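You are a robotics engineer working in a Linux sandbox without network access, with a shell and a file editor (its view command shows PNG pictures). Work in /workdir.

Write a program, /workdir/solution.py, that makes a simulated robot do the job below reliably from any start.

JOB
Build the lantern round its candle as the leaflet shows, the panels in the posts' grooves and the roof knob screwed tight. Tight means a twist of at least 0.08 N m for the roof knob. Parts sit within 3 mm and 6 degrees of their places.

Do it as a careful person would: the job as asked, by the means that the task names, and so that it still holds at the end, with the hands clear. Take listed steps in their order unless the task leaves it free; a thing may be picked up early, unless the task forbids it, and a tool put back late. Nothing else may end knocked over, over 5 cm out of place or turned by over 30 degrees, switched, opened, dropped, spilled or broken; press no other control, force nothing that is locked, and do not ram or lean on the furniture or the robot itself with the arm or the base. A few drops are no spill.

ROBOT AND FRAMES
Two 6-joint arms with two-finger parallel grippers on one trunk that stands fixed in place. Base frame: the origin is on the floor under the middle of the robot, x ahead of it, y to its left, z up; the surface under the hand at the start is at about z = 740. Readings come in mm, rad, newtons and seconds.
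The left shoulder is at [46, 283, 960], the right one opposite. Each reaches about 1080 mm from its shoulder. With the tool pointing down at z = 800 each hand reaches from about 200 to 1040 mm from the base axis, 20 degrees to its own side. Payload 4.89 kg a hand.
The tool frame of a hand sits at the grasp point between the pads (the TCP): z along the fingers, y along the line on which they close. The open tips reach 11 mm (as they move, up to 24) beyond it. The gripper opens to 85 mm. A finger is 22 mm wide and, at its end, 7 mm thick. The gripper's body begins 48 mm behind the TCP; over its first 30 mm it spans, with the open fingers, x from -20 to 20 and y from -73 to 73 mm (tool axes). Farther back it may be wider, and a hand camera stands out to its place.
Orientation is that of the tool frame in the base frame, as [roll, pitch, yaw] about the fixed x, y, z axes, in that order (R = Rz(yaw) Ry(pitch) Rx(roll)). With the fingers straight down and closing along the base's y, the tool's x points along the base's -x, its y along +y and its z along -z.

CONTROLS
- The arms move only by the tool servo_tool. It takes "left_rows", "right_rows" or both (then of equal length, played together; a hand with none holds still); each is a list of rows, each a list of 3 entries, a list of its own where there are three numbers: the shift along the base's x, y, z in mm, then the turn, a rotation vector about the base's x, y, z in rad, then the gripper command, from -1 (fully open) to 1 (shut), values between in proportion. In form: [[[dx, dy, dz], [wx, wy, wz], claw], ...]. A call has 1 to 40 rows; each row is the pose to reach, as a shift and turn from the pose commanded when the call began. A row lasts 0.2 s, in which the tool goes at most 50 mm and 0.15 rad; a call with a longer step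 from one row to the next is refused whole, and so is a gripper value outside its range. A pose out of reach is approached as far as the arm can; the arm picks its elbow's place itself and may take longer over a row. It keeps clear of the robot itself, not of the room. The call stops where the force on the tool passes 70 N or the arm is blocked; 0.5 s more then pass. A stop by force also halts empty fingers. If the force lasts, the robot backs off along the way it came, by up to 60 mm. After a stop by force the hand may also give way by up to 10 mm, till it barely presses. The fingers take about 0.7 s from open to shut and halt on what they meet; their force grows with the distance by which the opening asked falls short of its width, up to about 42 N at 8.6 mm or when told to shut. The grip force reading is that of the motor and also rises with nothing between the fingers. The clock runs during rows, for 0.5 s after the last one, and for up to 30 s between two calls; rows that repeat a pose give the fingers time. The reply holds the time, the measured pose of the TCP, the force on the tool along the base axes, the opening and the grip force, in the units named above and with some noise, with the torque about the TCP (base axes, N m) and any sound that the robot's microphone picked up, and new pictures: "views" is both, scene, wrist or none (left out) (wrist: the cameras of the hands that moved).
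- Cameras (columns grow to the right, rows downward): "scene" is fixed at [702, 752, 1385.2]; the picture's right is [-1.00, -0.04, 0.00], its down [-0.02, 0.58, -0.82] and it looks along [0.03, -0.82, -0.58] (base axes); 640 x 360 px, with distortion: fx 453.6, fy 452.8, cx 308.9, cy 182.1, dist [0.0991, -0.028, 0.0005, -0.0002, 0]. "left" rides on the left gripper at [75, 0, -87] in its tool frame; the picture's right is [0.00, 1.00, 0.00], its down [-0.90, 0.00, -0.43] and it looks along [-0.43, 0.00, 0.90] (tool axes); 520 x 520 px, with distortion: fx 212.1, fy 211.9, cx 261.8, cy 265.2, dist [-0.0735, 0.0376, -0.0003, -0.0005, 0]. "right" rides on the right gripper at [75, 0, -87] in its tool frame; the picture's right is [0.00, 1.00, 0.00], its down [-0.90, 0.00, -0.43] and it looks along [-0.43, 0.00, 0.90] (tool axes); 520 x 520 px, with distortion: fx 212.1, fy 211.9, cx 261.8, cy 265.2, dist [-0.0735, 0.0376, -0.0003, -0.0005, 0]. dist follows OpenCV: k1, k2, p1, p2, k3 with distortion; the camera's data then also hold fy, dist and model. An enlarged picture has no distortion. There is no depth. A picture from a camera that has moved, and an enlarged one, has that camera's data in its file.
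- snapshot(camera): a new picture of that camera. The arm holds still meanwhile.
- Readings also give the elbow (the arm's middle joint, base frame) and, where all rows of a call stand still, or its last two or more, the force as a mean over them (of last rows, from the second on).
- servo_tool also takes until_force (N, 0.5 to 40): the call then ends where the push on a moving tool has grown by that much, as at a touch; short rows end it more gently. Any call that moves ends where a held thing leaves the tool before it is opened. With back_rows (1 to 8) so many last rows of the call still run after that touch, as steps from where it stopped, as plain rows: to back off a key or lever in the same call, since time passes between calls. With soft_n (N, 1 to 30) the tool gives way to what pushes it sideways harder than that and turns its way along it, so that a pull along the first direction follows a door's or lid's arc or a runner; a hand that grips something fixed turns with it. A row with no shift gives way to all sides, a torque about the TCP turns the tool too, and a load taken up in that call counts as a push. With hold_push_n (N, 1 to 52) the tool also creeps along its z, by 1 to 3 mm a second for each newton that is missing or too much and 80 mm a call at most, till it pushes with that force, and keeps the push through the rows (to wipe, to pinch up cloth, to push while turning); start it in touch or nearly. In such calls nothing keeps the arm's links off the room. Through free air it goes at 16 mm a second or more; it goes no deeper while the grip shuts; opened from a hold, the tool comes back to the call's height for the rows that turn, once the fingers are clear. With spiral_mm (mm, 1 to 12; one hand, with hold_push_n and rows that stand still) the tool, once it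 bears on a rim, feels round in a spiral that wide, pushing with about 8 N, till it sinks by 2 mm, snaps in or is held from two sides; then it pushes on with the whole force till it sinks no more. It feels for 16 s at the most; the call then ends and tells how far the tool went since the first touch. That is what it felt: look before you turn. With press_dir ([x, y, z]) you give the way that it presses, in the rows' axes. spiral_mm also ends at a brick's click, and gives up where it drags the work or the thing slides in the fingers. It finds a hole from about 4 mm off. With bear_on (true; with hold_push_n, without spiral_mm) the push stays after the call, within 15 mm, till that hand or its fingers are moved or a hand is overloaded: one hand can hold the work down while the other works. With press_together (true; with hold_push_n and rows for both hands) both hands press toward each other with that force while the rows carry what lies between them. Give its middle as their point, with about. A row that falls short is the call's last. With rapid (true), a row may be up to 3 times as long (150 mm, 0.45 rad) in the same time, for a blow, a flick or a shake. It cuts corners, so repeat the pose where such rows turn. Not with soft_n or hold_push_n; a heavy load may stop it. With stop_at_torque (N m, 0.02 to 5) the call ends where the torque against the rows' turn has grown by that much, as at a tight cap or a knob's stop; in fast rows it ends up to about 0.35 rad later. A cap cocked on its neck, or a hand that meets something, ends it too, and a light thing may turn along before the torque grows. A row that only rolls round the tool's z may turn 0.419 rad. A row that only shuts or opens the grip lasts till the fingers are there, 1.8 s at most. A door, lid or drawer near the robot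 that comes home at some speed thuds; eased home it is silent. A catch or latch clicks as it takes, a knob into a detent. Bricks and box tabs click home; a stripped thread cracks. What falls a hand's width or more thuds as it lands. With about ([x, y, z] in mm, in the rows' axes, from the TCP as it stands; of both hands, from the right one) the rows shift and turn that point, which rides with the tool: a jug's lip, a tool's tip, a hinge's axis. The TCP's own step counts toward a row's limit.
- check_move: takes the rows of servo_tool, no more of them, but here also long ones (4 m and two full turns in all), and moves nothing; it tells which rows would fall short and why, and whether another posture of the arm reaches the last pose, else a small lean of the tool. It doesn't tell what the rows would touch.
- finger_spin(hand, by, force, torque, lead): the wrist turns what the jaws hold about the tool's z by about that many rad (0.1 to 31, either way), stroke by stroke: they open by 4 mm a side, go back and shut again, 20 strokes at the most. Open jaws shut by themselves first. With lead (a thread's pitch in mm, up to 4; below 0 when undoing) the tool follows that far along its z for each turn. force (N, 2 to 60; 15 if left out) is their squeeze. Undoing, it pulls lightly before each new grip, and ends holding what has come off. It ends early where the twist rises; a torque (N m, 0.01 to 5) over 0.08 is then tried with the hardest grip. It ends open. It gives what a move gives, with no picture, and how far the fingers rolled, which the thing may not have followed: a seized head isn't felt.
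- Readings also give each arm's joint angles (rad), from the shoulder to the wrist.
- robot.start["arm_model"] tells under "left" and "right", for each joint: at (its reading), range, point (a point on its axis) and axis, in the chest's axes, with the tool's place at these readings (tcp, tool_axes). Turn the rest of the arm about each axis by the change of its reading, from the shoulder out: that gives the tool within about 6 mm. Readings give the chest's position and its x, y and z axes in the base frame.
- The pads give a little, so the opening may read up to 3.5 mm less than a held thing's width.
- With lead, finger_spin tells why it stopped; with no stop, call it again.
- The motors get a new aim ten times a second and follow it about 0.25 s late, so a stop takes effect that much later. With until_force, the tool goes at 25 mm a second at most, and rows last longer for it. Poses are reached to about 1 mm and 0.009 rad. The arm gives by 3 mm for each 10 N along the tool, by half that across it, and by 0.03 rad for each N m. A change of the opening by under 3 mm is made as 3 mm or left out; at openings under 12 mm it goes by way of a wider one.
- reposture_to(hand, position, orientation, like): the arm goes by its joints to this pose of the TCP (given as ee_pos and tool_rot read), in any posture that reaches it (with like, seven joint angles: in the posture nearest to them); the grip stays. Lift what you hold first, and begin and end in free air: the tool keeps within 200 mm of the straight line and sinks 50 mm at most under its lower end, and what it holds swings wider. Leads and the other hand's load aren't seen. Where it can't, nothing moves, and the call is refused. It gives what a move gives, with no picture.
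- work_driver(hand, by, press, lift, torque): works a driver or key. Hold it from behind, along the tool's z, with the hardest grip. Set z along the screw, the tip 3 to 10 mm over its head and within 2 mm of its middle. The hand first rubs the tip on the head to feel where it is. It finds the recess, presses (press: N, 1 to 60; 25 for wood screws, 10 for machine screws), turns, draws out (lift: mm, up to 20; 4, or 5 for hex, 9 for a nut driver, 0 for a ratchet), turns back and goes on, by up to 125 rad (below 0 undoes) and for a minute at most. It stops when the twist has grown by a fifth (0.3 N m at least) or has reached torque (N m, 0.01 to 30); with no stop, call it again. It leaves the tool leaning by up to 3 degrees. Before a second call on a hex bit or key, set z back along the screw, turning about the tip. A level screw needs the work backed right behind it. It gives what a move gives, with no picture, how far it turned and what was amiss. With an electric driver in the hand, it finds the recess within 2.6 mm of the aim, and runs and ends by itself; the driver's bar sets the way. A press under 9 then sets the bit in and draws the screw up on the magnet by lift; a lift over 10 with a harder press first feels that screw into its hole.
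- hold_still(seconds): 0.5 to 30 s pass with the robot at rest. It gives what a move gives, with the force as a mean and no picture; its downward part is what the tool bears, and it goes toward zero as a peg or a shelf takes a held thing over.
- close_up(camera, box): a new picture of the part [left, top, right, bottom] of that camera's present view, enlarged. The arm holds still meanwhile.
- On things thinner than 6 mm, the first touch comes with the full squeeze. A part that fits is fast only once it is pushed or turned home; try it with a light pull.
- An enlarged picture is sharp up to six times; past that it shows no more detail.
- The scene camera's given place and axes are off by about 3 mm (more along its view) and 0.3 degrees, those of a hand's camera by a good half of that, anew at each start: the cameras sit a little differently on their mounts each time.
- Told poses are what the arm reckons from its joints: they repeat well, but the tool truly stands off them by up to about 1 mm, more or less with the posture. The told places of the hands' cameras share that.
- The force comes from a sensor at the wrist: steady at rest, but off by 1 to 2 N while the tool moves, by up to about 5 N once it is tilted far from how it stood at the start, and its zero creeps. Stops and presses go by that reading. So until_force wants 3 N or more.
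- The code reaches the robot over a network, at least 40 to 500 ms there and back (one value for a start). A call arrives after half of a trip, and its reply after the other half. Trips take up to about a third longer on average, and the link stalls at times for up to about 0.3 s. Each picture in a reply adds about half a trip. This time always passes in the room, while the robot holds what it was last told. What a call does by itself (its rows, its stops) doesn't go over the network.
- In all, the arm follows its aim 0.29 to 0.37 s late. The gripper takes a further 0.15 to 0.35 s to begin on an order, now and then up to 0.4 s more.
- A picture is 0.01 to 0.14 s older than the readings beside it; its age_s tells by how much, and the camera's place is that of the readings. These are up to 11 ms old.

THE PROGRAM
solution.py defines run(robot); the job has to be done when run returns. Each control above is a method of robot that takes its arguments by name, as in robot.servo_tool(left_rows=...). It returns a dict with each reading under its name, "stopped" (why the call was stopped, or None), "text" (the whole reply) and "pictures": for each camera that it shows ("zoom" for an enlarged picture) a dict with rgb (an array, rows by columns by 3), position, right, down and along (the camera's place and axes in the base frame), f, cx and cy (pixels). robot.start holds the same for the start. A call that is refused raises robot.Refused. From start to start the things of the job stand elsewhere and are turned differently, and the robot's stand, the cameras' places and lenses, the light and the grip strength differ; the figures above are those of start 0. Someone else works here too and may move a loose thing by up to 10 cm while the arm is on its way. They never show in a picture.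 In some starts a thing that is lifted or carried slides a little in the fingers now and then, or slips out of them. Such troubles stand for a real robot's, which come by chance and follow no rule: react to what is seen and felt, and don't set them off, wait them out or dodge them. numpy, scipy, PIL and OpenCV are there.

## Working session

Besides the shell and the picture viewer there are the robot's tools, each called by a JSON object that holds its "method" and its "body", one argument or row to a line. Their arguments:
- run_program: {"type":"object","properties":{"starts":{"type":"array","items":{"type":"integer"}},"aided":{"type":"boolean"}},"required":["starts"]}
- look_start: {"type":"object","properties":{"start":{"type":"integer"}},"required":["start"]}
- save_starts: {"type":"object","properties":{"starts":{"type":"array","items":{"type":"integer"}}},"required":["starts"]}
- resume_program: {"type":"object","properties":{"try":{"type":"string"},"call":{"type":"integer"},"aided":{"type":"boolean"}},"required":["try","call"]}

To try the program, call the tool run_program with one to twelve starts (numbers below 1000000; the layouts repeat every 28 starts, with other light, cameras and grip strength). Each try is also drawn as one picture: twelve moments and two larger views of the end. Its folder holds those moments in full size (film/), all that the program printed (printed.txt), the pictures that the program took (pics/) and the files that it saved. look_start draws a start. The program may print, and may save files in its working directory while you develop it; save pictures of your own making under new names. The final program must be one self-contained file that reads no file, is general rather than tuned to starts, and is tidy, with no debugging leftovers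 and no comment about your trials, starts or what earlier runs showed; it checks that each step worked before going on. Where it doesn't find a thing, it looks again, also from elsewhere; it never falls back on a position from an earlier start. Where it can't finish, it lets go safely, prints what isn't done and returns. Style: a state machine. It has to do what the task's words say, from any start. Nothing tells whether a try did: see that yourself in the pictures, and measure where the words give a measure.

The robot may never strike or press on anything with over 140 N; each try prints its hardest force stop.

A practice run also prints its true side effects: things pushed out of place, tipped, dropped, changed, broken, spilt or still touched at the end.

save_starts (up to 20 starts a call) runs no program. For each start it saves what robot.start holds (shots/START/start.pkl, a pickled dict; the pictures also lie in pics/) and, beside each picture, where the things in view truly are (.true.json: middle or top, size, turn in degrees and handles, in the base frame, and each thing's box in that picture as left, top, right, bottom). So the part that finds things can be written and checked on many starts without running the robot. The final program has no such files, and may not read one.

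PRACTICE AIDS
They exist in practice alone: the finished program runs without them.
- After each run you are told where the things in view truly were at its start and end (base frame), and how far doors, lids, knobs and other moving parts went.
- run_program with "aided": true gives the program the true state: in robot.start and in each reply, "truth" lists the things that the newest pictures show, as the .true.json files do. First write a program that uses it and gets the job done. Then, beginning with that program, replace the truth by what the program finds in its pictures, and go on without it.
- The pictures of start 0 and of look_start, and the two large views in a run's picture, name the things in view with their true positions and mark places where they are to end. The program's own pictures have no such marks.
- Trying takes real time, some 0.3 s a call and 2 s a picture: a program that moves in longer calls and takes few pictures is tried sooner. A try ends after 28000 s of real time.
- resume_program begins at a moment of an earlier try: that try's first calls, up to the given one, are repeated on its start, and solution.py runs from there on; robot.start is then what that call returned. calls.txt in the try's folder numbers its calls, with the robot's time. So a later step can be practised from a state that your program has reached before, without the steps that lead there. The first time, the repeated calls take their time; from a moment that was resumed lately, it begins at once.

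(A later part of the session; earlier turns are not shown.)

```bash
cd /workdir; cat src/e_arm.py src/f_ways.py; cat dev/build.sh dev/dbg.py dev/lib.py dev/ed.py dev/st4.py
```

```text
# ---------------------------------------------------------------------------------------------
# The arms
# ---------------------------------------------------------------------------------------------

OPEN = 85.0
CAMERA_MOUNT = pose((75, 0, -87), -25.47 * DEG * Y) @ pose(turn=QUARTER * Z)
UPPER_ARM, FOREARM, WRIST_OFFSET, WRIST_LINK, HAND_LENGTH = 425.0, 392.2, 133.5, 100.0, 242.0


class Hand:
    """One arm with its gripper and camera."""

    def __init__(self, robot, side):
        self.robot, self.side, self.sign = robot, side, 1 if side == "left" else -1
        self.lens = robot.start["pictures"][side]
        self.shoulder = vec(*robot.start["chest position"]) + robot.start["arm_model"][side]["point"][0]
        self.home = tool_pose((460, 330 * self.sign, 1080))
        self.mount = CAMERA_MOUNT       # how the camera truly sits on the gripper
        self.offset = np.zeros(3)       # brings this arm's reckoning in line with the bench's height
        self.calibrated = False
        self.claw = -1.0
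        self.load, self.grip = None, None       # the thing held, and its pose in the tool frame
        self.read(robot.start)
        self.aim = self.told
        self.drift = place_of(camera_pose(self.lens) @ inverse(CAMERA_MOUNT)) - place_of(self.told)

    def read(self, reply):
        def reading(name):
            return np.array(reply[f"{self.side}_{name}"], float)

        self.told = pose(reading("ee_pos"), Rotation.from_euler("xyz", reading("tool_rot")).as_rotvec())
        self.width = float(reading("grip_width"))
        self.stopped = reply["stopped"]
        if self.load:
            self.load.where = self.tool @ self.grip

    @property
    def tool(self):
        return shifted(self.told, self.drift + self.offset)

    @property
    def aimed(self):
        """Where the tool is bound for: the arm lands on it in small steps, now short and now over."""
        return shifted(self.aim, self.drift + self.offset)

    def posture(self, tools):
        """For tool poses: what is left of the reach (mm), the wrist's roll, and balls along the arm."""
        along = tools[:, :3, 2]
        wrist = place_of(tools) - HAND_LENGTH * along - self.shoulder
        swing = np.arctan2(wrist[:, 1], wrist[:, 0])
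        swing += self.sign * np.arcsin(WRIST_OFFSET / np.maximum(length(wrist[:, :2]), WRIST_OFFSET))
        out = np.c_[np.cos(swing), np.sin(swing), 0 * swing]
        across = np.cross(Z, out)
        link = unit(np.cross(along, across))
        corner = wrist - WRIST_LINK * link
        end = corner + self.sign * WRIST_OFFSET * across
        span = length(end)
        roll = np.arctan2((tools[:, :3, 1] * link).sum(axis=1), -(tools[:, :3, 0] * link).sum(axis=1))
        slack = np.min([UPPER_ARM + FOREARM - span, span - 250, 200 * (2.9 - np.abs(roll)),
                        400 * (0.93 - np.abs((along * across).sum(axis=1)))], axis=0)
        bend = np.arccos(np.clip((span ** 2 + UPPER_ARM ** 2 - FOREARM ** 2) / (2 * span * UPPER_ARM), -1, 1))
        rise = np.arcsin(end[:, 2] / span) + bend
        elbow = UPPER_ARM * (np.cos(rise)[:, None] * out + np.sin(rise)[:, None] * Z)
        centres = [corner, (corner + wrist) / 2, (corner + end) / 2] + [end + k / 4 * (elbow - end) for k in range(5)]
        return slack, roll, np.stack(centres, axis=1) + self.shoulder, vec(46, 44, 44, 44, 44, 44, 46, 58)

    def shift(self, shift, turn=(0, 0, 0), step=40.0, **options):
        """Moves straight on from the pose now commanded."""
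        shift, turn = np.asarray(shift, float), np.asarray(turn, float)
        count = min(39, math.ceil(max(length(shift) / step, length(turn) / min(0.14, step / 150), 1)))
        rows = [[(shift * k / count).tolist(), (turn * k / count).tolist(), self.claw]
                for k in [*range(1, count + 1), count]]
        self.read(self.robot.servo_tool(**{self.side + "_rows": rows}, **options))
        aim = shifted(turned(self.aim, turn, place_of(self.aim)), shift)
        miss, twist = place_of(self.told) - place_of(aim), turn_between(aim, self.told)
        twist *= 1.0 if length(twist) > 0.8 * DEG else 0.25 * turn.any()
        self.aim = shifted(turned(aim, twist, place_of(aim)), miss * np.where(np.abs(miss) > 1.0, 1.0, 0.25))
        if self.load and (self.width < self.load.kind.width - 5 or "left the tool" in str(self.stopped)):
            name, self.load = self.load.kind.name, None
            raise Trouble(f"the {name} has left the fingers")

    def move(self, goal, **options):
        self.shift(place_of(goal) - place_of(self.aimed), turn_between(self.aim, goal), **options)

    def jaws(self, width):
        claw = float(np.clip(1 - 2 * width / OPEN, -1, 1))
        if claw != self.claw:
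            self.claw = claw
            self.shift((0, 0, 0))

    def feel(self, drop, step, force=4.0):
        """Goes down until something is touched; tells whether it was."""
        self.shift(-drop * Z, step=step, until_force=force)
        return bool(self.stopped)

    def settle(self, goal, point):
        """Brings the load to a pose, minding above all this point of it."""
        turn = turn_between(self.load.where, goal)
        if length(turn) > 0.45 * DEG:
            self.shift(place_of(goal @ inverse(self.grip) - self.aimed), turn, 5.0, until_force=8.0)
        shift = carry(goal, point) - carry(self.load.where, point) - place_of(self.aimed - self.tool)
        if length(shift) > 0.15:
            self.shift(shift, step=5.0, until_force=8.0)

    def spin(self, angle, torque):
        """Screws on what is between the fingers; tells whether the torque was reached."""
        reply = self.robot.finger_spin(hand=self.side, by=angle, force=20, torque=torque, lead=math.copysign(1, angle))
        self.read(reply)
        self.aim, self.claw = self.told, 1 - 2 * self.width / OPEN
        return "torque asked for" in reply["text"]

    def sees(self, tool, points, others):
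        """Which points the camera would have in sight with the tool at this pose."""
        local = carry(inverse(tool @ self.mount), points)
        own = [(gripper_shape(round(self.width)), tool)] + ([(self.load.shape, tool @ self.grip)] if self.load else [])
        return (np.abs(local[:, :2]).max(axis=1) < 1.1 * local[:, 2]) & in_sight(place_of(tool @ self.mount), points, own + others)

    def look(self, points, margin=5.0):
        """An enlarged picture that takes in these points."""
        local = carry(inverse(self.tool @ self.mount), np.reshape(points, (-1, 3)))
        depth = np.maximum(local[:, 2:], 20.0)
        flat = np.r_[(local[:, :2] - margin) / depth, (local[:, :2] + margin) / depth].clip(-1.3, 1.3)
        pixels = vec(self.lens["cx"], self.lens["cy"]) + self.lens["f"] * flat
        size = self.lens["rgb"].shape[0]
        half = np.clip(np.ptp(pixels, axis=0).max() / 2, size / 12, size / 2)
        middle = np.clip((pixels.min(axis=0) + pixels.max(axis=0)) / 2, half, size - half)
        corners = [int(round(v)) for v in np.r_[middle - half, middle + half]]
        picture = self.robot.close_up(camera=self.side, box=corners)["pictures"]["zoom"]
        tool = camera_pose(picture) @ inverse(CAMERA_MOUNT)
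        self.drift += 0.5 * (place_of(tool) - place_of(self.told) - self.drift)
        tool = shifted(tool, self.offset)
        return View(picture, tool, self.mount, [(gripper_shape(round(self.width)), tool)])

    def aiming(self, tool, point, distance):
        """A tool pose, shifted so that the camera has a point before it, just clear of the fingers."""
        return shifted(tool, point - carry(tool @ self.mount, distance * vec(0, -0.1, 1)))


# ---------------------------------------------------------------------------------------------
# Finding ways and grips
# ---------------------------------------------------------------------------------------------

MARGIN = 30.0          # a gap smaller than this begins to cost
SAG = 22.0             # a load is given this much room to slide down in the fingers
BARRED = 1000.0        # the cost from which a pose is out of the question


def price(gaps, margin=MARGIN):
    return 12 * (np.clip(margin - gaps, 0, margin) / margin) ** 3 + np.where(gaps < 0.5, BARRED * (1.5 - gaps), 0)


def risk(hand, tools, obstacles, width=None):
    """The cost, per mm of way, of each tool pose. A load's sagged twin adds to it, but bars nothing."""
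    slack, roll, arm, radii = hand.posture(tools)
    balls = gripper_balls(hand.width if width is None else width)
    skin = carry(hand.grip, hand.load.shape.skin) if hand.load else np.zeros((0, 3))
    points = np.r_[skin - SAG * hand.grip[:3, 2], skin, balls[:, :3]] if hand.load else balls[:, :3]
    centres = np.concatenate([points @ tools[:, :3, :3].transpose(0, 2, 1) + place_of(tools)[:, None], arm], axis=1)
    radii = np.r_[np.zeros(2 * len(skin)), balls[:, 3], radii]
    least = np.where(np.arange(len(radii)) < len(skin), 1.0, -np.inf)
    low, high = centres.min(axis=0) - radii[:, None] - MARGIN, centres.max(axis=0) + radii[:, None] + MARGIN
    cost = price(slack + 2, 23.0) + 2 * np.maximum(np.abs(roll) - 1.7, 0) ** 2 + 0.05 * roll ** 2
    for shape, where in obstacles:
        corners = carry(where, shape.corners)
        near = ((low < corners.max(axis=0)) & (high > corners.min(axis=0))).all(axis=1)
        if near.any():
            gaps = shape.gap(carry(inverse(where), centres[:, near]), radii[near], MARGIN)
            cost += price(np.maximum(gaps, least[near]).min(axis=1))
    return cost


def distance(start, end):
    return length(place_of(end) - place_of(start)) + 120 * length(turn_between(start, end))


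def stopovers(hand, start, goal):
    """Poses by way of which a route may go."""
    nodes = [shifted(end, way * far) for end in (start, goal) for far in (25, 60, 110, 170, 230)
             for way in (Z, -end[:3, 2])[:1 + (end[2, 2] > -0.99)]]
    a, b = place_of(start), place_of(goal)
    stances = [start, goal, tool_pose((0, 0, 0), 0, 15 * DEG)]
    for share, back, height in itertools.product((0, 0.5, 1), (0, 90, 200), (-50, 30, 110)):
        at = a + share * (b - a)
        at[2] = max(a[2], b[2], 1000) + height
        at -= back * unit((at - hand.shoulder) * (1, 1, 0))
        nodes += [shifted(stance, at - place_of(stance)) for stance in stances]
    return np.array(nodes)


def route(hand, goal, obstacles):
    """The cheapest chain of straight moves to a pose, each with its highest risk."""
    nodes = np.r_[[hand.aimed, goal], stopovers(hand, hand.aimed, goal)]
    risks = risk(hand, nodes, obstacles)
    limit = max(BARRED, 1.2 * risks[0])
    if risks[1] >= BARRED:
        raise NoWay(f"the {hand.side} hand has no room where it is to go")
    nodes = nodes[risks < limit]
    spans = distance(nodes[:, None].repeat(len(nodes), 1).reshape(-1, 4, 4),
                     np.tile(nodes, (len(nodes), 1, 1))).reshape(len(nodes), -1)
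    toll = 120 + 8 * np.minimum(risks[risks < limit], 12)
    costs, tried = spans + toll, {}
    for _ in range(600):
        total, before = dijkstra(costs, indices=0, return_predecessors=True)
        if not np.isfinite(total[1]):
            break
        chain = [1]
        while chain[0] != 0:
            chain.insert(0, before[chain[0]])
        hops = list(zip(chain, chain[1:]))
        if all(hop in tried for hop in hops):
            return [(nodes[j], tried[i, j]) for i, j in hops]
        for i, j in set(hops) - set(tried):
            count = math.ceil(spans[i, j] / 8) + 1
            along = risk(hand, between(nodes[i], nodes[j], (np.arange(count) + 0.5) / count), obstacles)
            barred = along >= np.where(np.arange(count) < 3 * (i == 0), limit, BARRED)
            costs[i, j] += np.inf if barred.any() else np.minimum(along, 30).mean() * spans[i, j]
            tried[i, j] = along.max()
    raise NoWay(f"the {hand.side} hand finds no way")


def raised(hand, tools, height):
    """Tool poses moved up; at the end of the reach also tipped, about the load's foot, to stay within it."""
    foot = pose(place_of(hand.grip)) if hand.load else pose()
    poses = shifted(tools, height * Z).reshape(-1, 4, 4) @ foot
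    axes = np.cross(unit((place_of(poses) - hand.shoulder) * (1, 1, 0)), Z)
    for _ in range(int(height // 8)):
        short = hand.posture(poses @ inverse(foot))[0] < 5
        poses[:, :3, :3] = Rotation.from_rotvec(axes * DEG * short[:, None]).as_matrix() @ poses[:, :3, :3]
    return (poses @ inverse(foot)).reshape(tools.shape)


def grip_costs(hand, kind, where, obstacles, lift):
    """What each grip costs on a thing at this pose: open round it, open above it, and lifting it."""
    tools = (where @ kind.grips).reshape(-1, 4, 4)
    costs = risk(hand, tools, obstacles, kind.opening) + risk(hand, raised(hand, tools, lift), obstacles, kind.width)
    for share in 0.4, 1.0:
        costs += risk(hand, raised(hand, tools, share * kind.rise), obstacles + [(kind.shape, where)], kind.opening)
    return 6 * costs.reshape(kind.grips.shape[:2])


@dataclasses.dataclass(order=True)
class Plan:
    """How a part is carried over. Its two grips are alike but for a turn that leaves the part the same."""

    cost: float
    hand: Hand = dataclasses.field(compare=False)
    part: Thing = dataclasses.field(compare=False)
    tip: np.ndarray = dataclasses.field(compare=False)
    hold: int = dataclasses.field(compare=False)
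    pick_grip: np.ndarray = dataclasses.field(compare=False)
    place_grip: np.ndarray = dataclasses.field(compare=False)


def best_plan(hand, part, tip, pick_costs, place_costs):
    totals = pick_costs.min(axis=1) + place_costs.min(axis=1)
    hold = np.argmin(totals)
    pick_grip, place_grip = (part.kind.grips[hold, np.argmin(costs[hold])] for costs in (pick_costs, place_costs))
    return Plan(totals[hold], hand, part, tip, hold, pick_grip, place_grip)
#!/bin/bash
cd /workdir; cat src/[a-z]_*.py > solution.py; for f in "$@"; do cat dev/$f >> solution.py; done; python3 -m py_compile solution.py


# ---- development hooks ----
import pickle, time, traceback, sys
np.set_printoptions(precision=2,suppress=True,linewidth=200)
NPIC=[0]; NCALL=[0]; NOW=[0.0]; T0=time.time()
def fmt(T): return f'{place_of(T)} y{yaw_of(T)/DEG:.1f} t{(T[:2,2]/DEG).round(1)}'
def tp(T):
    y=T[:3,1]; yaw=math.atan2(-y[0],y[1]); R=pose(turn=-yaw*Z)@T
    return f'{place_of(T).round(1)} yaw {yaw/DEG:.0f} lean {math.atan2(R[0,2],-R[2,2])/DEG:.0f}'
def keep(v,name,width=85): pickle.dump((v.rgb.astype('u1'),v.camera,v.f,v.centre,v.tool,width),open(name+'.pkl','wb'))
TRUTH=[None]
NAMES={'lantern base':BASE,'top frame':FRAME,'lantern roof':ROOF,'candle dish':DISH,'pillar candle':CANDLE,'cupola dome':DOME,'roof knob':KNOB,'corner post':POST,'crossed panel':PANEL}
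SEEN={}
def true_report(bench):
    T=TRUTH[0]; TRUTH[0]=None
    if not T: return
    T=T['things'] if isinstance(T,dict) else T
    for t in T:
        k=NAMES.get(t['name']); mine=[m for m in bench.things if m.kind is k]
        if not mine: continue
        m=min(mine,key=lambda m:length(carry(m.where,m.shape.middle)-t['centre'])); d=vec(*t['centre'])-carry(m.where,m.shape.middle)
        dy=0 if k.sides==ROUND else wrap(t['yaw']*DEG-yaw_of(m.where),QUARTER)/DEG
        if any(h.load is m for h in bench.hands) or length(d)>1.6 or abs(dy)>1.6 or abs(t['tilt']-tilt_of(m.where)/DEG)>1.5:
            key=(id(m),tuple(t['centre']),t['tilt'],tuple(d.round()))
            if key not in SEEN: print(f"        TRUE {k.name} {t['centre']} yaw {t['yaw']} tilt {t['tilt']} | off {d.round(1)} {dy:.1f} mine tilt {tilt_of(m.where)/DEG:.1f}")
            SEEN[key]=1
class Counting:
    def __init__(s,robot): s.r=robot; s.start=robot.start; s.Refused=robot.Refused
    def __getattr__(s,name):
        def call(**k):
            NCALL[0]+=1; reply=getattr(s.r,name)(**k); NOW[0]=reply.get('time_s',NOW[0]); TRUTH[0]=reply.get('truth') or TRUTH[0]; return reply
        return call
_read=Hand.read
def read(self,reply):
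    _read(self,reply); self.force=vec(*reply[self.side+'_wrist_force']); self.torque=vec(*reply[self.side+'_ft_torque']); self.squeeze=reply[self.side+'_finger_force']
    extra=[l for l in reply['text'].split('\n') if l and not l.startswith(('left_','right_','time_s','chest','left joints','right joints','stops so')) and 'changed by as much as was asked' not in l]
    if extra: print('      >>',NOW[0],extra)
Hand.read=read
LAST=[None]
def flush(bench):
    if LAST[0] is None: return
    v,n,width=LAST[0]; LAST[0]=None; true_report(bench)
    im=cv2.resize(v.rgb.astype('u1'),None,fx=1.5,fy=1.5,interpolation=cv2.INTER_CUBIC)
    for k,t in enumerate(bench.things):
        if not v.inside(v.project(carry(t.where,t.shape.skin))[0]).any(): continue
        for u,w in v.trace(t.shape,t.where,bench.shapes(t))[1]: cv2.circle(im,(int((1.5*u+.25)*16),int((1.5*w+.25)*16)),11,[(0,255,0),(0,255,255),(255,255,0),(255,0,255)][k%4],-1,cv2.LINE_AA,4)
    cv2.imwrite(f'v{n:03d}.jpg',im[...,::-1],[1,88])
    pickle.dump((v.rgb.astype('u1'),v.camera,v.f,v.centre,v.tool,width,[(t.kind.name,t.where) for t in bench.things]),open(f'v{n:03d}.pkl','wb'))
BENCH=[None]
_look=Hand.look
def look(self,*a,**k):
    flush(BENCH[0]); v=_look(self,*a,**k); NPIC[0]+=1; LAST[0]=v,NPIC[0],self.width; v.n=NPIC[0]; return v
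Hand.look=look
_shift=Hand.shift
def shift(self,sh,turn=(0,0,0),step=40.0,**o):
    flush(BENCH[0]); _shift(self,sh,turn,step,**o)
    if o and self.load is not None and sh[2]<0:
        b=BUILDER[0]; g=b.bench.goal(b.seat)
        print(f'      feel {-sh[2]:.1f} {"STOP" if self.stopped else "free"} rel {fmt(inverse(g)@self.load.where)} F{self.force} T{self.torque}')
    elif o and self.stopped: print('      stop',tp(self.tool),self.force)
Hand.shift=shift
_locate=locate
def locate(views,shape,guess,freedom,others=(),pivot=None):
    w,s=_locate(views,shape,guess,freedom,others,pivot)
    name=next((k.name for k in KIT+(BOARD,) if k.shape is shape),'top' if shape is POST_TOP else 'lantern' if shape.high[0]>80 and shape.high[1]>80 else 'stocked').replace(' ','_'); c=carry(guess,shape.middle) if pivot is None else pivot
    print(f'    v{views[0].n:03d} {name} {s:.2f} n{freedom.shape[1]} d{carry(w@inverse(guess),c)-c} r{(turn_between(guess,w)/DEG).round(1)} at {fmt(w)}')
    return w,s
_cal=Bench.calibrate
def cal(self,hand):
    _cal(self,hand); d=inverse(CAMERA_MOUNT)@hand.mount; print('  calibrated',hand.side,place_of(d),turn_between(np.eye(4),d)/DEG,hand.offset,fmt(self.base.where))
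Bench.calibrate=cal
BUILDER=[None]
def snapshot(b):
    B=b.bench; ix=lambda t: B.things.index(t) if t in B.things else None
    return dict(things=[(t.kind.name,t.where) for t in B.things],lost=[ix(t) for t in B.lost],board=B.board,seats=[ix(s.thing) for s in B.seats],
        hands=[dict({k:v for k,v in vars(h).items() if k not in('robot','load','lens')},load=ix(h.load),lens=dict(h.lens,rgb=np.zeros((520,0)))) for h in B.hands],
        hand=B.hands.index(b.hand),seat=b.seat and B.seats.index(b.seat),part=ix(b.part),
        rest={k:v for k,v in vars(b).items() if k not in('robot','bench','hand','seat','part','plan','shunned') and not callable(v)},plan=b.plan and (b.plan.tip,b.plan.hold,b.plan.pick_grip,b.plan.place_grip),npic=NPIC[0],ncall=NCALL[0])
def restore(robot,d):
    hs=[]
    def init(self,robot,side):
        vars(self).update(d['hands'][side=='right']); self.robot=robot
    Hand.__init__=init
    b=Builder(robot); B=b.bench; kinds={k.name:k for k in KIT+(BOARD,)}
    B.things=[Thing(kinds[n],w) for n,w in d['things']]; th=lambda i: None if i is None else B.things[i]
    B.lost=[th(i) for i in d['lost']]; B.board=d['board']; B.room+=[(s,B.board) for s in SURROUNDINGS]
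    for s,i in zip(B.seats,d['seats']): s.thing=th(i)
    for h in B.hands: h.load=th(h.load)
    b.hand=None if d['hand'] is None else B.hands[d['hand']]; b.seat=None if d['seat'] is None else B.seats[d['seat']]; b.part=th(d['part']); vars(b).update(d['rest'])
    if d.get('plan'): b.plan=Plan(0,b.hand,b.part,*d['plan'])
    NPIC[0]=d['npic']; NCALL[0]=d['ncall']
    return b
STATES=[n for n in ('begin','survey','choose','view_seat','sight','pick','bring','sound','enter','lower','tighten','release','inspect','recover','park','give_up','put_back') if hasattr(Builder,n)]
SNAPS={}; STOP_AT=None; RESUME=None
def traced(name,f):
    def state(self):
        flush(self.bench); SNAPS[NCALL[0]]=dict(snapshot(self),state=name) if NCALL[0] not in SNAPS else SNAPS[NCALL[0]]
        if STOP_AT and STOP_AT(self,name): return None
        head=f'[{NCALL[0]} t{NOW[0]:.0f} r{time.time()-T0:.0f}] {name}'
        if name=='view_seat': print('='*20,self.part.kind.name,self.hand.side,tp(self.part.where@self.plan.place_grip),'->',tp(self.bench.goal(self.seat)@self.plan.place_grip))
        print(head); return f(self)
    state.__name__=name
    return state
for n in STATES: setattr(Builder,n,traced(n,getattr(Builder,n)))
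import builtins
LOG=[]
def print(*a,**k):
    LOG.append(' '.join(map(str,a)))
    if LOG[-1].startswith(('Trouble','END','Not done','Traceback','The lantern')): builtins.print(LOG[-1][:1500])
def run(robot):
    robot=Counting(robot)
    b=restore(robot,RESUME) if RESUME else Builder(robot)
    if RESUME: b.begin=getattr(b,RESUME['state'])
    BUILDER[0]=b; BENCH[0]=b.bench
    try: b.run()
    except Exception: print(traceback.format_exc())
    flush(b.bench); pickle.dump(SNAPS,open('snaps.pkl','wb'))
    print('END',NCALL[0],'calls',NPIC[0],'pics',f't{NOW[0]:.0f} r{time.time()-T0:.0f}','built',len(b.bench.built))
    open('log.txt','w').write('\n'.join(LOG)+'\n')
import sys,pickle,glob,time,os,json
exec(''.join(open(f).read() for f in sorted(glob.glob('/workdir/src/[a-z]_*.py'))))
np.set_printoptions(precision=2,suppress=True,linewidth=190)
def loadv(f,width=85):
    d=pickle.load(open(f,'rb'))
    if isinstance(d,dict): d=d['rgb'],camera_pose(d),d['f'],(d['cx'],d['cy']),camera_pose(d)@inverse(CAMERA_MOUNT)
    rgb,cam,fo,c,tool=d[:5]
    if len(d)>5: width=d[5]
    return View(dict(rgb=rgb,f=fo,cx=c[0],cy=c[1]),tool,inverse(tool)@cam,[(gripper_shape(width),tool)])
def drawv(view,items,name,k=1.5):
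    im=cv2.resize(view.rgb.astype('u1'),None,fx=k,fy=k,interpolation=cv2.INTER_CUBIC)
    for j,(sh,w) in enumerate(items):
        for u,v in view.trace(sh,w,[i for i in items if i[1] is not w])[1]: cv2.circle(im,(int((k*u+k/2-.5)*16),int((k*v+k/2-.5)*16)),12,[(0,255,0),(0,255,255),(255,255,0),(255,0,255)][j%4],-1,cv2.LINE_AA,4)
    cv2.imwrite(name,im[...,::-1])
def line(v,W,a,b,thr=6,tag=''):
    from scipy.ndimage import gaussian_filter1d as g1
    from scipy.signal import find_peaks
    a=vec(*a);b=vec(*b);L=np.linalg.norm(b-a);P=a+np.arange(0,L,.05)[:,None]*(b-a)/L
    val=lookup(cv2.GaussianBlur(v.image,(0,0),.8),v.project(carry(W,P))[0])
    g=np.linalg.norm(g1(val,3,axis=0,order=1),axis=1)*20;k,_=find_peaks(g,prominence=thr);ax=np.argmax(abs(b-a))
    print(tag,'xyz'[ax],' '.join(f'{P[i,ax]:.2f}({g[i]:.0f})' for i in k))
def fmt(T): return f'{place_of(T)} yaw {yaw_of(T)/DEG:.2f} tilt {T[:2,2]/DEG}'
class FakeRobot:
    class Refused(Exception): pass
    def __init__(s,n): s.start=pickle.load(open(f'/workdir/shots/{n}/start.pkl','rb'))
NAMES={'lantern base':BASE,'top frame':FRAME,'lantern roof':ROOF,'candle dish':DISH,'pillar candle':CANDLE,'cupola dome':DOME,'roof knob':KNOB,'corner post':POST,'crossed panel':PANEL,'lantern work board':BOARD}
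def true_things(n):
    th={}
    for c in ['scene','left','right']:
        for t in json.load(open(f'/workdir/shots/{n}/pics/000_{c}.true.json'))['things']:
            if t['name'] in NAMES: th[(t['name'],tuple(t['centre']))]=t
    fr=[t for t in th.values() if t['name']=='top frame'][0]['centre']; b=vec(fr[0]+57,fr[1]-192,0)
    out=[Thing(BOARD,pose(b+(10,0,749))),Thing(BASE,pose(b+(0,0,749)))]
    out+=[Thing(POST,pose(b+(x,y,753),w*DEG*Z)) for x,y,w in[(77,162,180),(77,228,-90),(143,162,-90),(143,228,0)]]
    out+=[Thing(PANEL,pose(b+(x,365,753),QUARTER*Z)) for x in(-5,45,95,145)]
    for t in th.values():
        k=NAMES[t['name']]
        if k in(BOARD,BASE,POST,PANEL): continue
        w=pose((*t['centre'][:2],749),wrap(t['yaw']*DEG,QUARTER)*Z)
        if t['tilt']: w=pose(t['centre'],t['tilt']*DEG*Y)@pose(-8*Z)
        out.append(Thing(k,w))
    return out
def sub(f,a,b):
    f='/workdir/'+f; s=open(f).read(); assert s.count(a)==1,(f,s.count(a),a); open(f,'w').write(s.replace(a,b))
def cut(f,start,end,new):
    f='/workdir/'+f; s=open(f).read(); assert s.count(start)==1,(f,s.count(start),start); i=s.index(start); j=s.index(end,i+1) if end else len(s); open(f,'w').write(s[:i]+new+s[j:])
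import sys,re,glob,numpy as np
for run in sorted(sum([glob.glob('/workdir/runs/'+a) for a in sys.argv[1:]],[])):
    L=open(run+'/log.txt').read().split('\n'); st=None; out=[]; cur=None; fits={}
    def close():
        for (n,s),g in fits.items():
            k=int(np.argmax([x[0]-h for x,h in zip(g,(0,.05,.05,.12))]))
            if k or g[k][0]<.7: cur.append(f'<{s[0]}{n}:c{k} {g[0][0]:.2f}>{g[k][0]:.2f} r{np.linalg.norm(g[k][1]):.0f}>')
        fits.clear()
    for l in L:
        if l.startswith('===='): name=l.split()[1]; cur=['|'+name[:3]]; out.append(cur); first=None
        if l.startswith('['):
            if cur: close()
            st=l.split()[-1]; first=None
            if st in('recover','put_back'): cur.append(st.upper())
        m=re.match(r'    v(\d+) (\S+) (\S+) n(\d) d\[(.*?)\] r\[(.*?)\]',l)
        if m and cur and m[2].startswith(name) and st in('pick','bring','sound','enter','lower') and not (m[2]=='top' and name!='top'):
            first=first or m[1]
            if st!='pick' or m[1]!=first: fits.setdefault((m[1],st),[]).append((float(m[3]),np.array(m[6].split(),float)))
        m=re.match(r' +feel (\S+) (\S)\S+ rel \[(.*?)\]',l)
        if m:
            close(); z=float(m[3].split()[2]); depth={'pos':18,'pan':122,'kno':3.6}.get(name[:3],0)
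            if st=='sound' and m[2]=='S' and abs(z-depth)>1.0: cur.append(f'snd{z-depth:.1f}')
            if st=='enter' and m[2]=='S' and z>2.2: cur.append(f'P{z:.0f}')
            if st=='lower' and m[2]=='S' and abs(z)>1.2: cur.append(f'L{z:.1f}')
    print(run[-11:],' '.join(' '.join(c) for c in out if len(c)>1))
```

```bash
cd /workdir; ls runs/023 | head -30; ls runs/023/* | head -40; cat dev/res.py; cat dev/mont.py
```

```text
import sys,pickle,base64
S=pickle.load(open(f'/workdir/runs/{sys.argv[1]}/snaps.pkl','rb')); d=S[int(sys.argv[2])]; print(d['state'])
open('/workdir/dev/_res.py','w').write('import base64\nRESUME=pickle.loads(base64.b64decode(%r))\n'%base64.b64encode(pickle.dumps(d)))
import sys
from PIL import Image, ImageDraw
def mont(files,out,cols=3,size=None):
    ims=[Image.open(f).convert('RGB') for f in files]
    if size: ims=[i.resize((size,int(size*i.height/i.width)),Image.LANCZOS) for i in ims]
    w=max(i.width for i in ims);h=max(i.height for i in ims)
    W=Image.new('RGB',(w*min(cols,len(ims)),h*((len(ims)+cols-1)//cols)))
    for k,(i,f) in enumerate(zip(ims,files)):
        ImageDraw.Draw(i).text((3,3),f.split('/')[-1][:-4],fill=(0,255,0)); W.paste(i,((k%cols)*w,(k//cols)*h))
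    W.save(out)
if __name__=='__main__':
    mont(sys.argv[4:],'/workdir/pics/'+sys.argv[1]+'.png',int(sys.argv[2]),int(sys.argv[3]) or None)ls: cannot access 'runs/023': No such file or directory
ls: cannot access 'runs/023/*': No such file or directory
```

```bash
cd /workdir; ls runs | tail -30; ls runs/023_* -d; grep -n "lantern\|^\[\|feel\|====" runs/023*86*/log.txt | sed -n 1,140p | cut -c1-170
```

```text
019_start61
019_start62
019_start71
019_start73
019_start77
019_start78
019_start80
019_start83
020_start71
021_start65
022_start56
022_start59
022_start65
022_start71
022_start73
022_start78
022_start80
022_start83
023_start84
023_start85
023_start86
023_start87
023_start88
023_start89
023_start90
023_start91
023_start92
023_start93
023_start94
023_start95
runs/023_start84
runs/023_start85
runs/023_start86
runs/023_start87
runs/023_start88
runs/023_start89
runs/023_start90
runs/023_start91
runs/023_start92
runs/023_start93
runs/023_start94
runs/023_start95
1:[0 t0 r0] begin
18:[14 t26 r34] survey
133:[45 t87 r268] choose
134:==================== dish right [ 891.1 -261.8  775.8] yaw -80 lean 0 -> [775.1 -64.3 799.8] yaw -0 lean 0
135:[45 t87 r269] view_seat
136:    v029 lantern 0.96 n3 d[-0.4 -0.2  0. ] r[0.  0.  0.1] at [774.71 -64.54 749.  ] y-0.0 t[0. 0.]
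137:[47 t104 r273] sight
139:[50 t108 r283] pick
145:[58 t120 r299] bring
149:    v034 lantern 0.93 n3 d[-0.13  0.05  0.  ] r[ 0.   0.  -0.1] at [774.59 -64.49 749.  ] y-0.1 t[0. 0.]
151:[61 t126 r310] enter
152:      feel 36.9 free rel [ 0.57 -0.17  8.51] y0.2 t[ 0.1 -0.1] F[-0.3 -0.1 -0.2] T[ 0.02 -0.03  0.01]
156:    v035 lantern 0.95 n3 d[-0.32  0.15 -0.  ] r[ 0.  0. -0.] at [774.27 -64.34 749.  ] y-0.1 t[0. 0.]
158:      feel 0.0 free rel [-0.02 -0.03  8.96] y0.2 t[ 0.1 -0.1] F[ 0.1 -0.1 -0.5] T[0.03 0.02 0.02]
159:      feel 9.5 free rel [0.08 0.21 0.16] y0.2 t[0.1 0. ] F[ 0.1 -0.3  1.4] T[0.02 0.   0.01]
160:[65 t134 r321] lower
161:      feel 6.7 STOP rel [0.08 0.21 0.26] y0.2 t[0.1 0. ] F[ 0.  -0.3  0.5] T[ 0.02 -0.01  0.03]
162:[66 t136 r325] release
165:[69 t139 r331] choose
166:[69 t139 r331] choose
167:==================== candle right [ 912.3 -358.8  809.5] yaw -0 lean 10 -> [771.9 -64.4 839. ] yaw -0 lean 10
168:[69 t139 r332] view_seat
169:    v037 lantern 0.92 n3 d[ 0.34 -0.3   0.  ] r[ 0.   0.  -0.1] at [774.61 -64.64 749.  ] y-0.2 t[0. 0.]
171:[72 t143 r340] sight
173:[75 t147 r347] pick
179:[83 t160 r364] bring
184:    v042 lantern 0.95 n3 d[-0.11  0.06  0.  ] r[0.  0.  0.1] at [774.51 -64.58 749.  ] y-0.1 t[0. 0.]
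186:[86 t166 r378] enter
187:      feel 37.4 free rel [ 0.09  0.1  14.24] y-0.4 t[-0.1 -0. ] F[-0.5  0.8 -1.1] T[-0.11 -0.08  0.01]
191:    v043 lantern 0.97 n3 d[0.23 0.34 0.  ] r[ 0.   0.  -0.2] at [774.74 -64.25 749.  ] y-0.3 t[0. 0.]
193:      feel 0.1 free rel [-0.24 -0.1  14.48] y-0.2 t[ 0. -0.] F[-0.6  0.8 -1.2] T[-0.1  -0.09  0.01]
194:      feel 9.5 free rel [-0.24 -0.4   5.08] y-0.2 t[ 0. -0.] F[-0.3  0.8 -1. ] T[-0.1  -0.05  0.02]
195:[90 t174 r385] lower
196:      feel 11.6 STOP rel [ 0.18 -0.2   0.48] y-0.2 t[-0.1 -0. ] F[-0.3  0.   0.5] T[ 0.03 -0.09  0.01]
197:[91 t176 r387] release
200:[94 t180 r391] choose
201:[94 t180 r391] choose
202:==================== post left [915.3  97.5 886.6] yaw -1 lean 10 -> [833.   -4.4 894.6] yaw -90 lean 10
203:[95 t185 r393] view_seat
204:    v045 lantern 0.78 n3 d[0.63 0.41 0.  ] r[0.  0.  0.3] at [775.7  -64.17 749.  ] y0.0 t[0. 0.]
205:    v045 lantern 0.78 n3 d[0.63 0.41 0.  ] r[0.  0.  0.3] at [775.7  -64.17 749.  ] y0.0 t[0. 0.]
206:[97 t188 r398] sight
212:[100 t193 r409] pick
222:[108 t207 r433] bring
227:    v050 lantern 0.83 n3 d[-0.08  0.4   0.  ] r[ 0.   0.  -0.2] at [775.42 -63.57 749.  ] y-0.2 t[0. 0.]
229:[111 t213 r442] sound
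230:      feel 35.1 free rel [ 5.5   0.45 22.94] y-0.1 t[-0.  -0.2] F[-0.1  0.7 -0.2] T[-0.08  0.    0.01]
231:      feel 22.0 STOP rel [ 5.12  0.45 17.84] y-0.0 t[ 0.1 -0.2] F[-0.7  1.3  0. ] T[-0.18 -0.08  0.02]
234:[116 t223 r459] enter
235:      feel 6.0 free rel [ 0.9  -0.31 20.8 ] y-0.1 t[-0.  -0.2] F[-0.3  1.1 -0.4] T[-0.14 -0.03  0.  ]
237:    v052 lantern 0.66 n3 d[ 0.17 -0.29  0.  ] r[0. 0. 0.] at [775.64 -63.91 749.  ] y-0.1 t[0. 0.]
238:    v052 lantern 0.66 n3 d[ 0.17 -0.29  0.  ] r[0.  0.  0.1] at [775.64 -63.91 749.  ] y-0.1 t[0. 0.]
240:      feel 0.1 free rel [-0.3   0.04 21.06] y-0.1 t[ 0.1 -0.3] F[-0.6  1.1 -0.6] T[-0.15 -0.08  0.01]
241:      feel 9.5 free rel [ 0.09  0.04 11.56] y-0.1 t[-0.  -0.3] F[-0.7  1.2 -0.6] T[-0.19 -0.04  0.01]
242:[120 t229 r470] lower
243:      feel 5.6 free rel [0.29 0.04 5.46] y-0.1 t[-0.  -0.3] F[-0.6  0.5 -0.6] T[-0.09 -0.04  0.01]
244:      feel 12.0 STOP rel [0.49 0.04 0.06] y-0.1 t[-0.  -0.3] F[-0.4  0.3  0.2] T[-0.08 -0.06  0.03]
245:[122 t233 r476] release
252:[125 t236 r480] choose
253:[125 t236 r480] choose
254:==================== post left [917.7 167.8 887.4] yaw -91 lean 20 -> [ 829.4 -122.   895.4] yaw -0 lean 20
255:[125 t236 r480] view_seat
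256:    v054 lantern 0.95 n3 d[-0.08 -0.03  0.  ] r[ 0.   0.  -0.1] at [775.68 -63.82 749.  ] y-0.2 t[0. 0.]
258:[128 t242 r485] sight
264:[131 t246 r490] pick
274:[139 t260 r508] bring
276:    v059 lantern 0.92 n3 d[ 0.02 -0.01  0.  ] r[0. 0. 0.] at [775.69 -63.84 749.  ] y-0.2 t[0. 0.]
278:[143 t268 r526] sound
279:      feel 35.0 free rel [-4.69 -0.06 23.05] y0.1 t[-0.3  0. ] F[-1.4 -0.5 -1.2] T[ 0.07 -0.24  0.01]
280:      feel 22.0 STOP rel [-4.79 -0.16 18.15] y0.1 t[-0.3  0. ] F[-1.4 -0.6 -0.2] T[ 0.09 -0.2   0.02]
283:[148 t277 r537] enter
284:      feel 6.0 free rel [-0.37  0.06 21.55] y0.1 t[-0.3  0. ] F[-1.2 -0.1 -1.2] T[ 0.03 -0.21  0.  ]
286:    v061 lantern 0.82 n3 d[-0.32 -0.16  0.  ] r[0.  0.  0.1] at [775.31 -64.06 749.  ] y-0.2 t[0. 0.]
288:      feel 0.1 free rel [-0.2  -0.17 21.47] y-0.1 t[-0.3  0.1] F[-1.3  0.  -1.2] T[ 0.01 -0.23 -0.01]
289:      feel 9.5 free rel [-0.2  -0.27 11.17] y0.1 t[-0.3  0.1] F[-1.4  0.2 -1.1] T[-0.02 -0.22 -0.02]
290:[152 t283 r546] lower
291:      feel 5.2 free rel [-0.2  -0.27  6.07] y-0.1 t[-0.3  0.1] F[-0.8 -0.3 -0.9] T[ 0.06 -0.14  0.01]
292:      feel 12.6 STOP rel [-0.2   0.03 -0.03] y0.1 t[-0.3  0.1] F[-0.8 -0.5 -0.6] T[ 0.06 -0.21  0.02]
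293:[154 t287 r554] release
300:[157 t290 r560] choose
301:[157 t290 r560] choose
302:==================== post left [851.5  99.8 886.6] yaw -90 lean 10 -> [715.4  -5.9 894.6] yaw -0 lean 10
303:[157 t290 r560] view_seat
304:    v063 lantern 0.84 n3 d[-0.49 -0.19  0.  ] r[0.  0.  0.1] at [774.91 -64.15 749.  ] y-0.1 t[0. 0.]
305:[160 t295 r566] sight
311:[163 t299 r571] pick
322:[171 t313 r583] bring
324:    v068 lantern 0.88 n3 d[ 0.2   0.57 -0.  ] r[ 0.   0.  -0.3] at [774.76 -63.92 749.  ] y-0.4 t[0. 0.]
326:[174 t319 r594] sound
327:      feel 35.1 free rel [ 6.59  0.28 22.94] y0.2 t[-0.2 -0.1] F[-0.7  0.6 -0.9] T[-0.09 -0.11 -0.01]
328:      feel 22.0 STOP rel [ 6.29  0.85 16.55] y0.2 t[-0.2 -0.3] F[-0.8  0.1  0.4] T[-0.01 -0.13  0.01]
333:[179 t328 r612] enter
334:      feel 6.1 free rel [-0.21  0.32 20.96] y0.1 t[0. 0.] F[-1.1 -0.1 -1.1] T[ 0.02 -0.18  0.01]
338:    v070 lantern 0.70 n3 d[0.98 0.87 0.  ] r[ 0.   0.  -0.8] at [774.95 -63.83 749.  ] y-1.2 t[0. 0.]
339:    v070 lantern 0.70 n3 d[1.03 0.93 0.  ] r[ 0.   0.  -0.8] at [774.94 -63.81 749.  ] y-1.2 t[0. 0.]
341:      feel 9.5 STOP rel [ 1.34 -0.39 16.78] y-0.2 t[-0.1  0. ] F[-1.2 -0.3 -0.3] T[-0.08 -0.21 -0.01]
345:    v071 lantern 0.70 n3 d[-0.3  -0.17  0.  ] r[0.  0.  0.2] at [774.81 -63.85 749.  ] y-1.0 t[0. 0.]
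346:    v071 lantern 0.71 n3 d[-0.89 -1.04  0.  ] r[0.  0.  0.8] at [774.91 -64.04 749.  ] y-0.3 t[0. 0.]
348:      feel 9.5 STOP rel [ 1.03  0.04 16.88] y-0.4 t[-0.2 -0. ] F[-1.  -0.6 -0.6] T[-0.09 -0.18  0.01]
349:      feel 0.1 free rel [ 0.19  0.28 20.98] y0.1 t[0.3 0.1] F[-1.1  0.2 -1.1] T[-0.01 -0.16 -0.03]
353:    v072 lantern 0.68 n3 d[0.41 0.37 0.  ] r[ 0.   0.  -0.2] at [774.97 -63.72 749.  ] y-1.3 t[0. 0.]
354:    v072 lantern 0.69 n3 d[ 0.3   0.31 -0.  ] r[ 0.   0.  -0.2] at [774.91 -63.74 749.  ] y-1.2 t[0. 0.]
357:      feel 9.5 STOP rel [-0.26  0.25 17.61] y-0.1 t[0.3 0.1] F[-0.7  0.3 -0.2] T[-0.03 -0.13  0.  ]
361:    v073 lantern 0.67 n3 d[-0.15  0.14  0.  ] r[0. 0. 0.] at [774.85 -63.56 749.  ] y-1.2 t[0. 0.]
362:    v073 lantern 0.68 n3 d[-0.36 -0.11  0.  ] r[0.  0.  0.2] at [774.82 -63.63 749.  ] y-1.1 t[0. 0.]
366:      feel 9.5 STOP rel [-0.54  0.27 17.77] y-0.2 t[0.3 0.1] F[-0.7  0.4 -0.5] T[-0.06 -0.13 -0.01]
370:    v074 lantern 0.70 n3 d[-0.06 -0.27  0.  ] r[ 0.   0.  -0.1] at [774.72 -63.89 749.  ] y-1.3 t[0. 0.]
371:    v074 lantern 0.70 n3 d[-0.68 -1.    0.  ] r[0.  0.  0.5] at [774.65 -64.09 749.  ] y-0.8 t[0. 0.]
372:      feel 9.5 STOP rel [ 0.1  -0.58 17.79] y-0.1 t[0.4 0.2] F[-1.3  0.1  0.2] T[ 0.01 -0.17  0.  ]
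374:    v075 lantern 0.68 n3 d[0.2  0.08 0.  ] r[ 0.  0. -0.] at [774.91 -63.82 749.  ] y-1.3 t[0. 0.]
375:    v075 lantern 0.68 n3 d[ 0.19  0.08 -0.  ] r[ 0.  0. -0.] at [774.9  -63.81 749.  ] y-1.3 t[0. 0.]
377:      feel 9.5 STOP rel [ 1.54 -0.59 16.77] y-0.1 t[-0.5 -0. ] F[-0.9 -0.3  0.4] T[-0.16 -0.14 -0.02]
381:    v076 lantern 0.70 n3 d[-0.11 -0.22  0.  ] r[0.  0.  0.2] at [775.05 -63.81 749.  ] y-1.1 t[0. 0.]
382:    v076 lantern 0.78 n3 d[-0.78 -1.17  0.  ] r[0.  0.  0.9] at [775.07 -64.08 749.  ] y-0.4 t[0. 0.]
383:      feel 0.1 free rel [-0.94  0.36 20.81] y-0.3 t[ 0.  -0.2] F[-1.4  0.  -1.1] T[ 0.01 -0.21 -0.02]
384:      feel 9.5 STOP rel [-0.55  0.97 17.91] y-0.3 t[ 0.  -0.2] F[-1.2  0.  -0.1] T[ 0.   -0.17 -0.01]
388:    v077 lantern 0.69 n3 d[0.05 0.07 0.  ] r[ 0.  0. -0.] at [775.06 -63.77 749.  ] y-1.1 t[0. 0.]
389:    v077 lantern 0.70 n3 d[-0.03  0.02  0.  ] r[0. 0. 0.] at [775.03 -63.77 749.  ] y-1.1 t[0. 0.]
391:      feel 9.5 STOP rel [ 1.64 -0.49 16.49] y-0.3 t[-0.1 -0.2] F[-0.9  0.1  0. ] T[-0.14 -0.09 -0.01]
395:    v078 lantern 0.75 n3 d[-0.86 -1.07  0.  ] r[0.  0.  0.7] at [774.89 -64.17 749.  ] y-0.5 t[0. 0.]
396:    v078 lantern 0.77 n3 d[-0.9  -1.11  0.  ] r[0.  0.  0.7] at [774.9  -64.17 749.  ] y-0.4 t[0. 0.]
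397:      feel 0.2 free rel [-1.11 -0.11 21.41] y0.1 t[0.2 0.1] F[-0.9  0.5 -1.3] T[-0.06 -0.13 -0.03]
398:      feel 0.1 free rel [-0.21 -0.77 21.1 ] y0.1 t[0.2 0.2] F[-0.9  0.8 -1. ] T[-0.09 -0.12 -0.04]
399:      feel 9.5 STOP rel [ 0.35 -0.3  16.6 ] y0.1 t[0.1 0.1] F[-0.6 -0.6 -1. ] T[-0.05 -0.15  0.01]
403:    v079 lantern 0.73 n3 d[ 0.73  1.03 -0.  ] r[ 0.   0.  -0.7] at [774.88 -63.85 749.  ] y-1.2 t[0. 0.]
404:    v079 lantern 0.74 n3 d[0.75 1.08 0.  ] r[ 0.   0.  -0.7] at [774.87 -63.84 749.  ] y-1.2 t[0. 0.]
406:      feel 9.5 STOP rel [ 0.45  1.07 17.71] y0.3 t[0.2 0.1] F[-1.  -0.3  0.2] T[ 0.02 -0.16  0.  ]
410:    v080 lantern 0.67 n3 d[0.19 0.12 0.  ] r[ 0.  0. -0.] at [775.06 -63.74 749.  ] y-1.2 t[0. 0.]
411:    v080 lantern 0.67 n3 d[0.18 0.1  0.  ] r[0. 0. 0.] at [775.06 -63.75 749.  ] y-1.2 t[0. 0.]
412:      feel 0.1 free rel [ 0.36  0.78 21.05] y0.3 t[0.2 0.1] F[-0.5  0.2 -1.5] T[-0.05 -0.09 -0.01]
413:      feel 9.5 STOP rel [ 0.57  0.39 17.55] y0.3 t[0.2 0.1] F[-1.8 -0.1 -0.5] T[ 0.02 -0.18  0.03]
417:    v081 lantern 0.71 n3 d[-0.05 -0.06  0.  ] r[ 0.  0. -0.] at [775.   -63.81 749.  ] y-1.2 t[0. 0.]
418:    v081 lantern 0.78 n3 d[-0.74 -1.09  0.  ] r[0.  0.  0.8] at [775.09 -64.08 749.  ] y-0.4 t[0. 0.]
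420:      feel 0.1 free rel [-0.07 -0.28 21.23] y0.3 t[0.2 0.1] F[-0.7 -0.1 -0.7] T[ 0.02 -0.1  -0.01]
421:      feel 9.5 STOP rel [-0.55 -0.73 17.93] y0.3 t[0.2 0. ] F[-0.4 -0.2 -0.2] T[ 0.02 -0.09  0.  ]
425:    v082 lantern 0.70 n3 d[0.04 0.01 0.  ] r[0. 0. 0.] at [775.05 -63.79 749.  ] y-1.2 t[0. 0.]
426:    v082 lantern 0.70 n3 d[0.03 0.01 0.  ] r[0. 0. 0.] at [775.03 -63.79 749.  ] y-1.2 t[0. 0.]
428:      feel 9.5 STOP rel [-0.94  0.48 17.82] y0.3 t[0.2 0.1] F[-0.5  0.   0. ] T[ 0.01 -0.11 -0.01]
432:    v083 lantern 0.72 n3 d[-0.1  -0.14  0.  ] r[0.  0.  0.1] at [775.01 -63.87 749.  ] y-1.1 t[0. 0.]
433:    v083 lantern 0.72 n3 d[-0.1  -0.15  0.  ] r[0.  0.  0.1] at [775.01 -63.87 749.  ] y-1.1 t[0. 0.]
```

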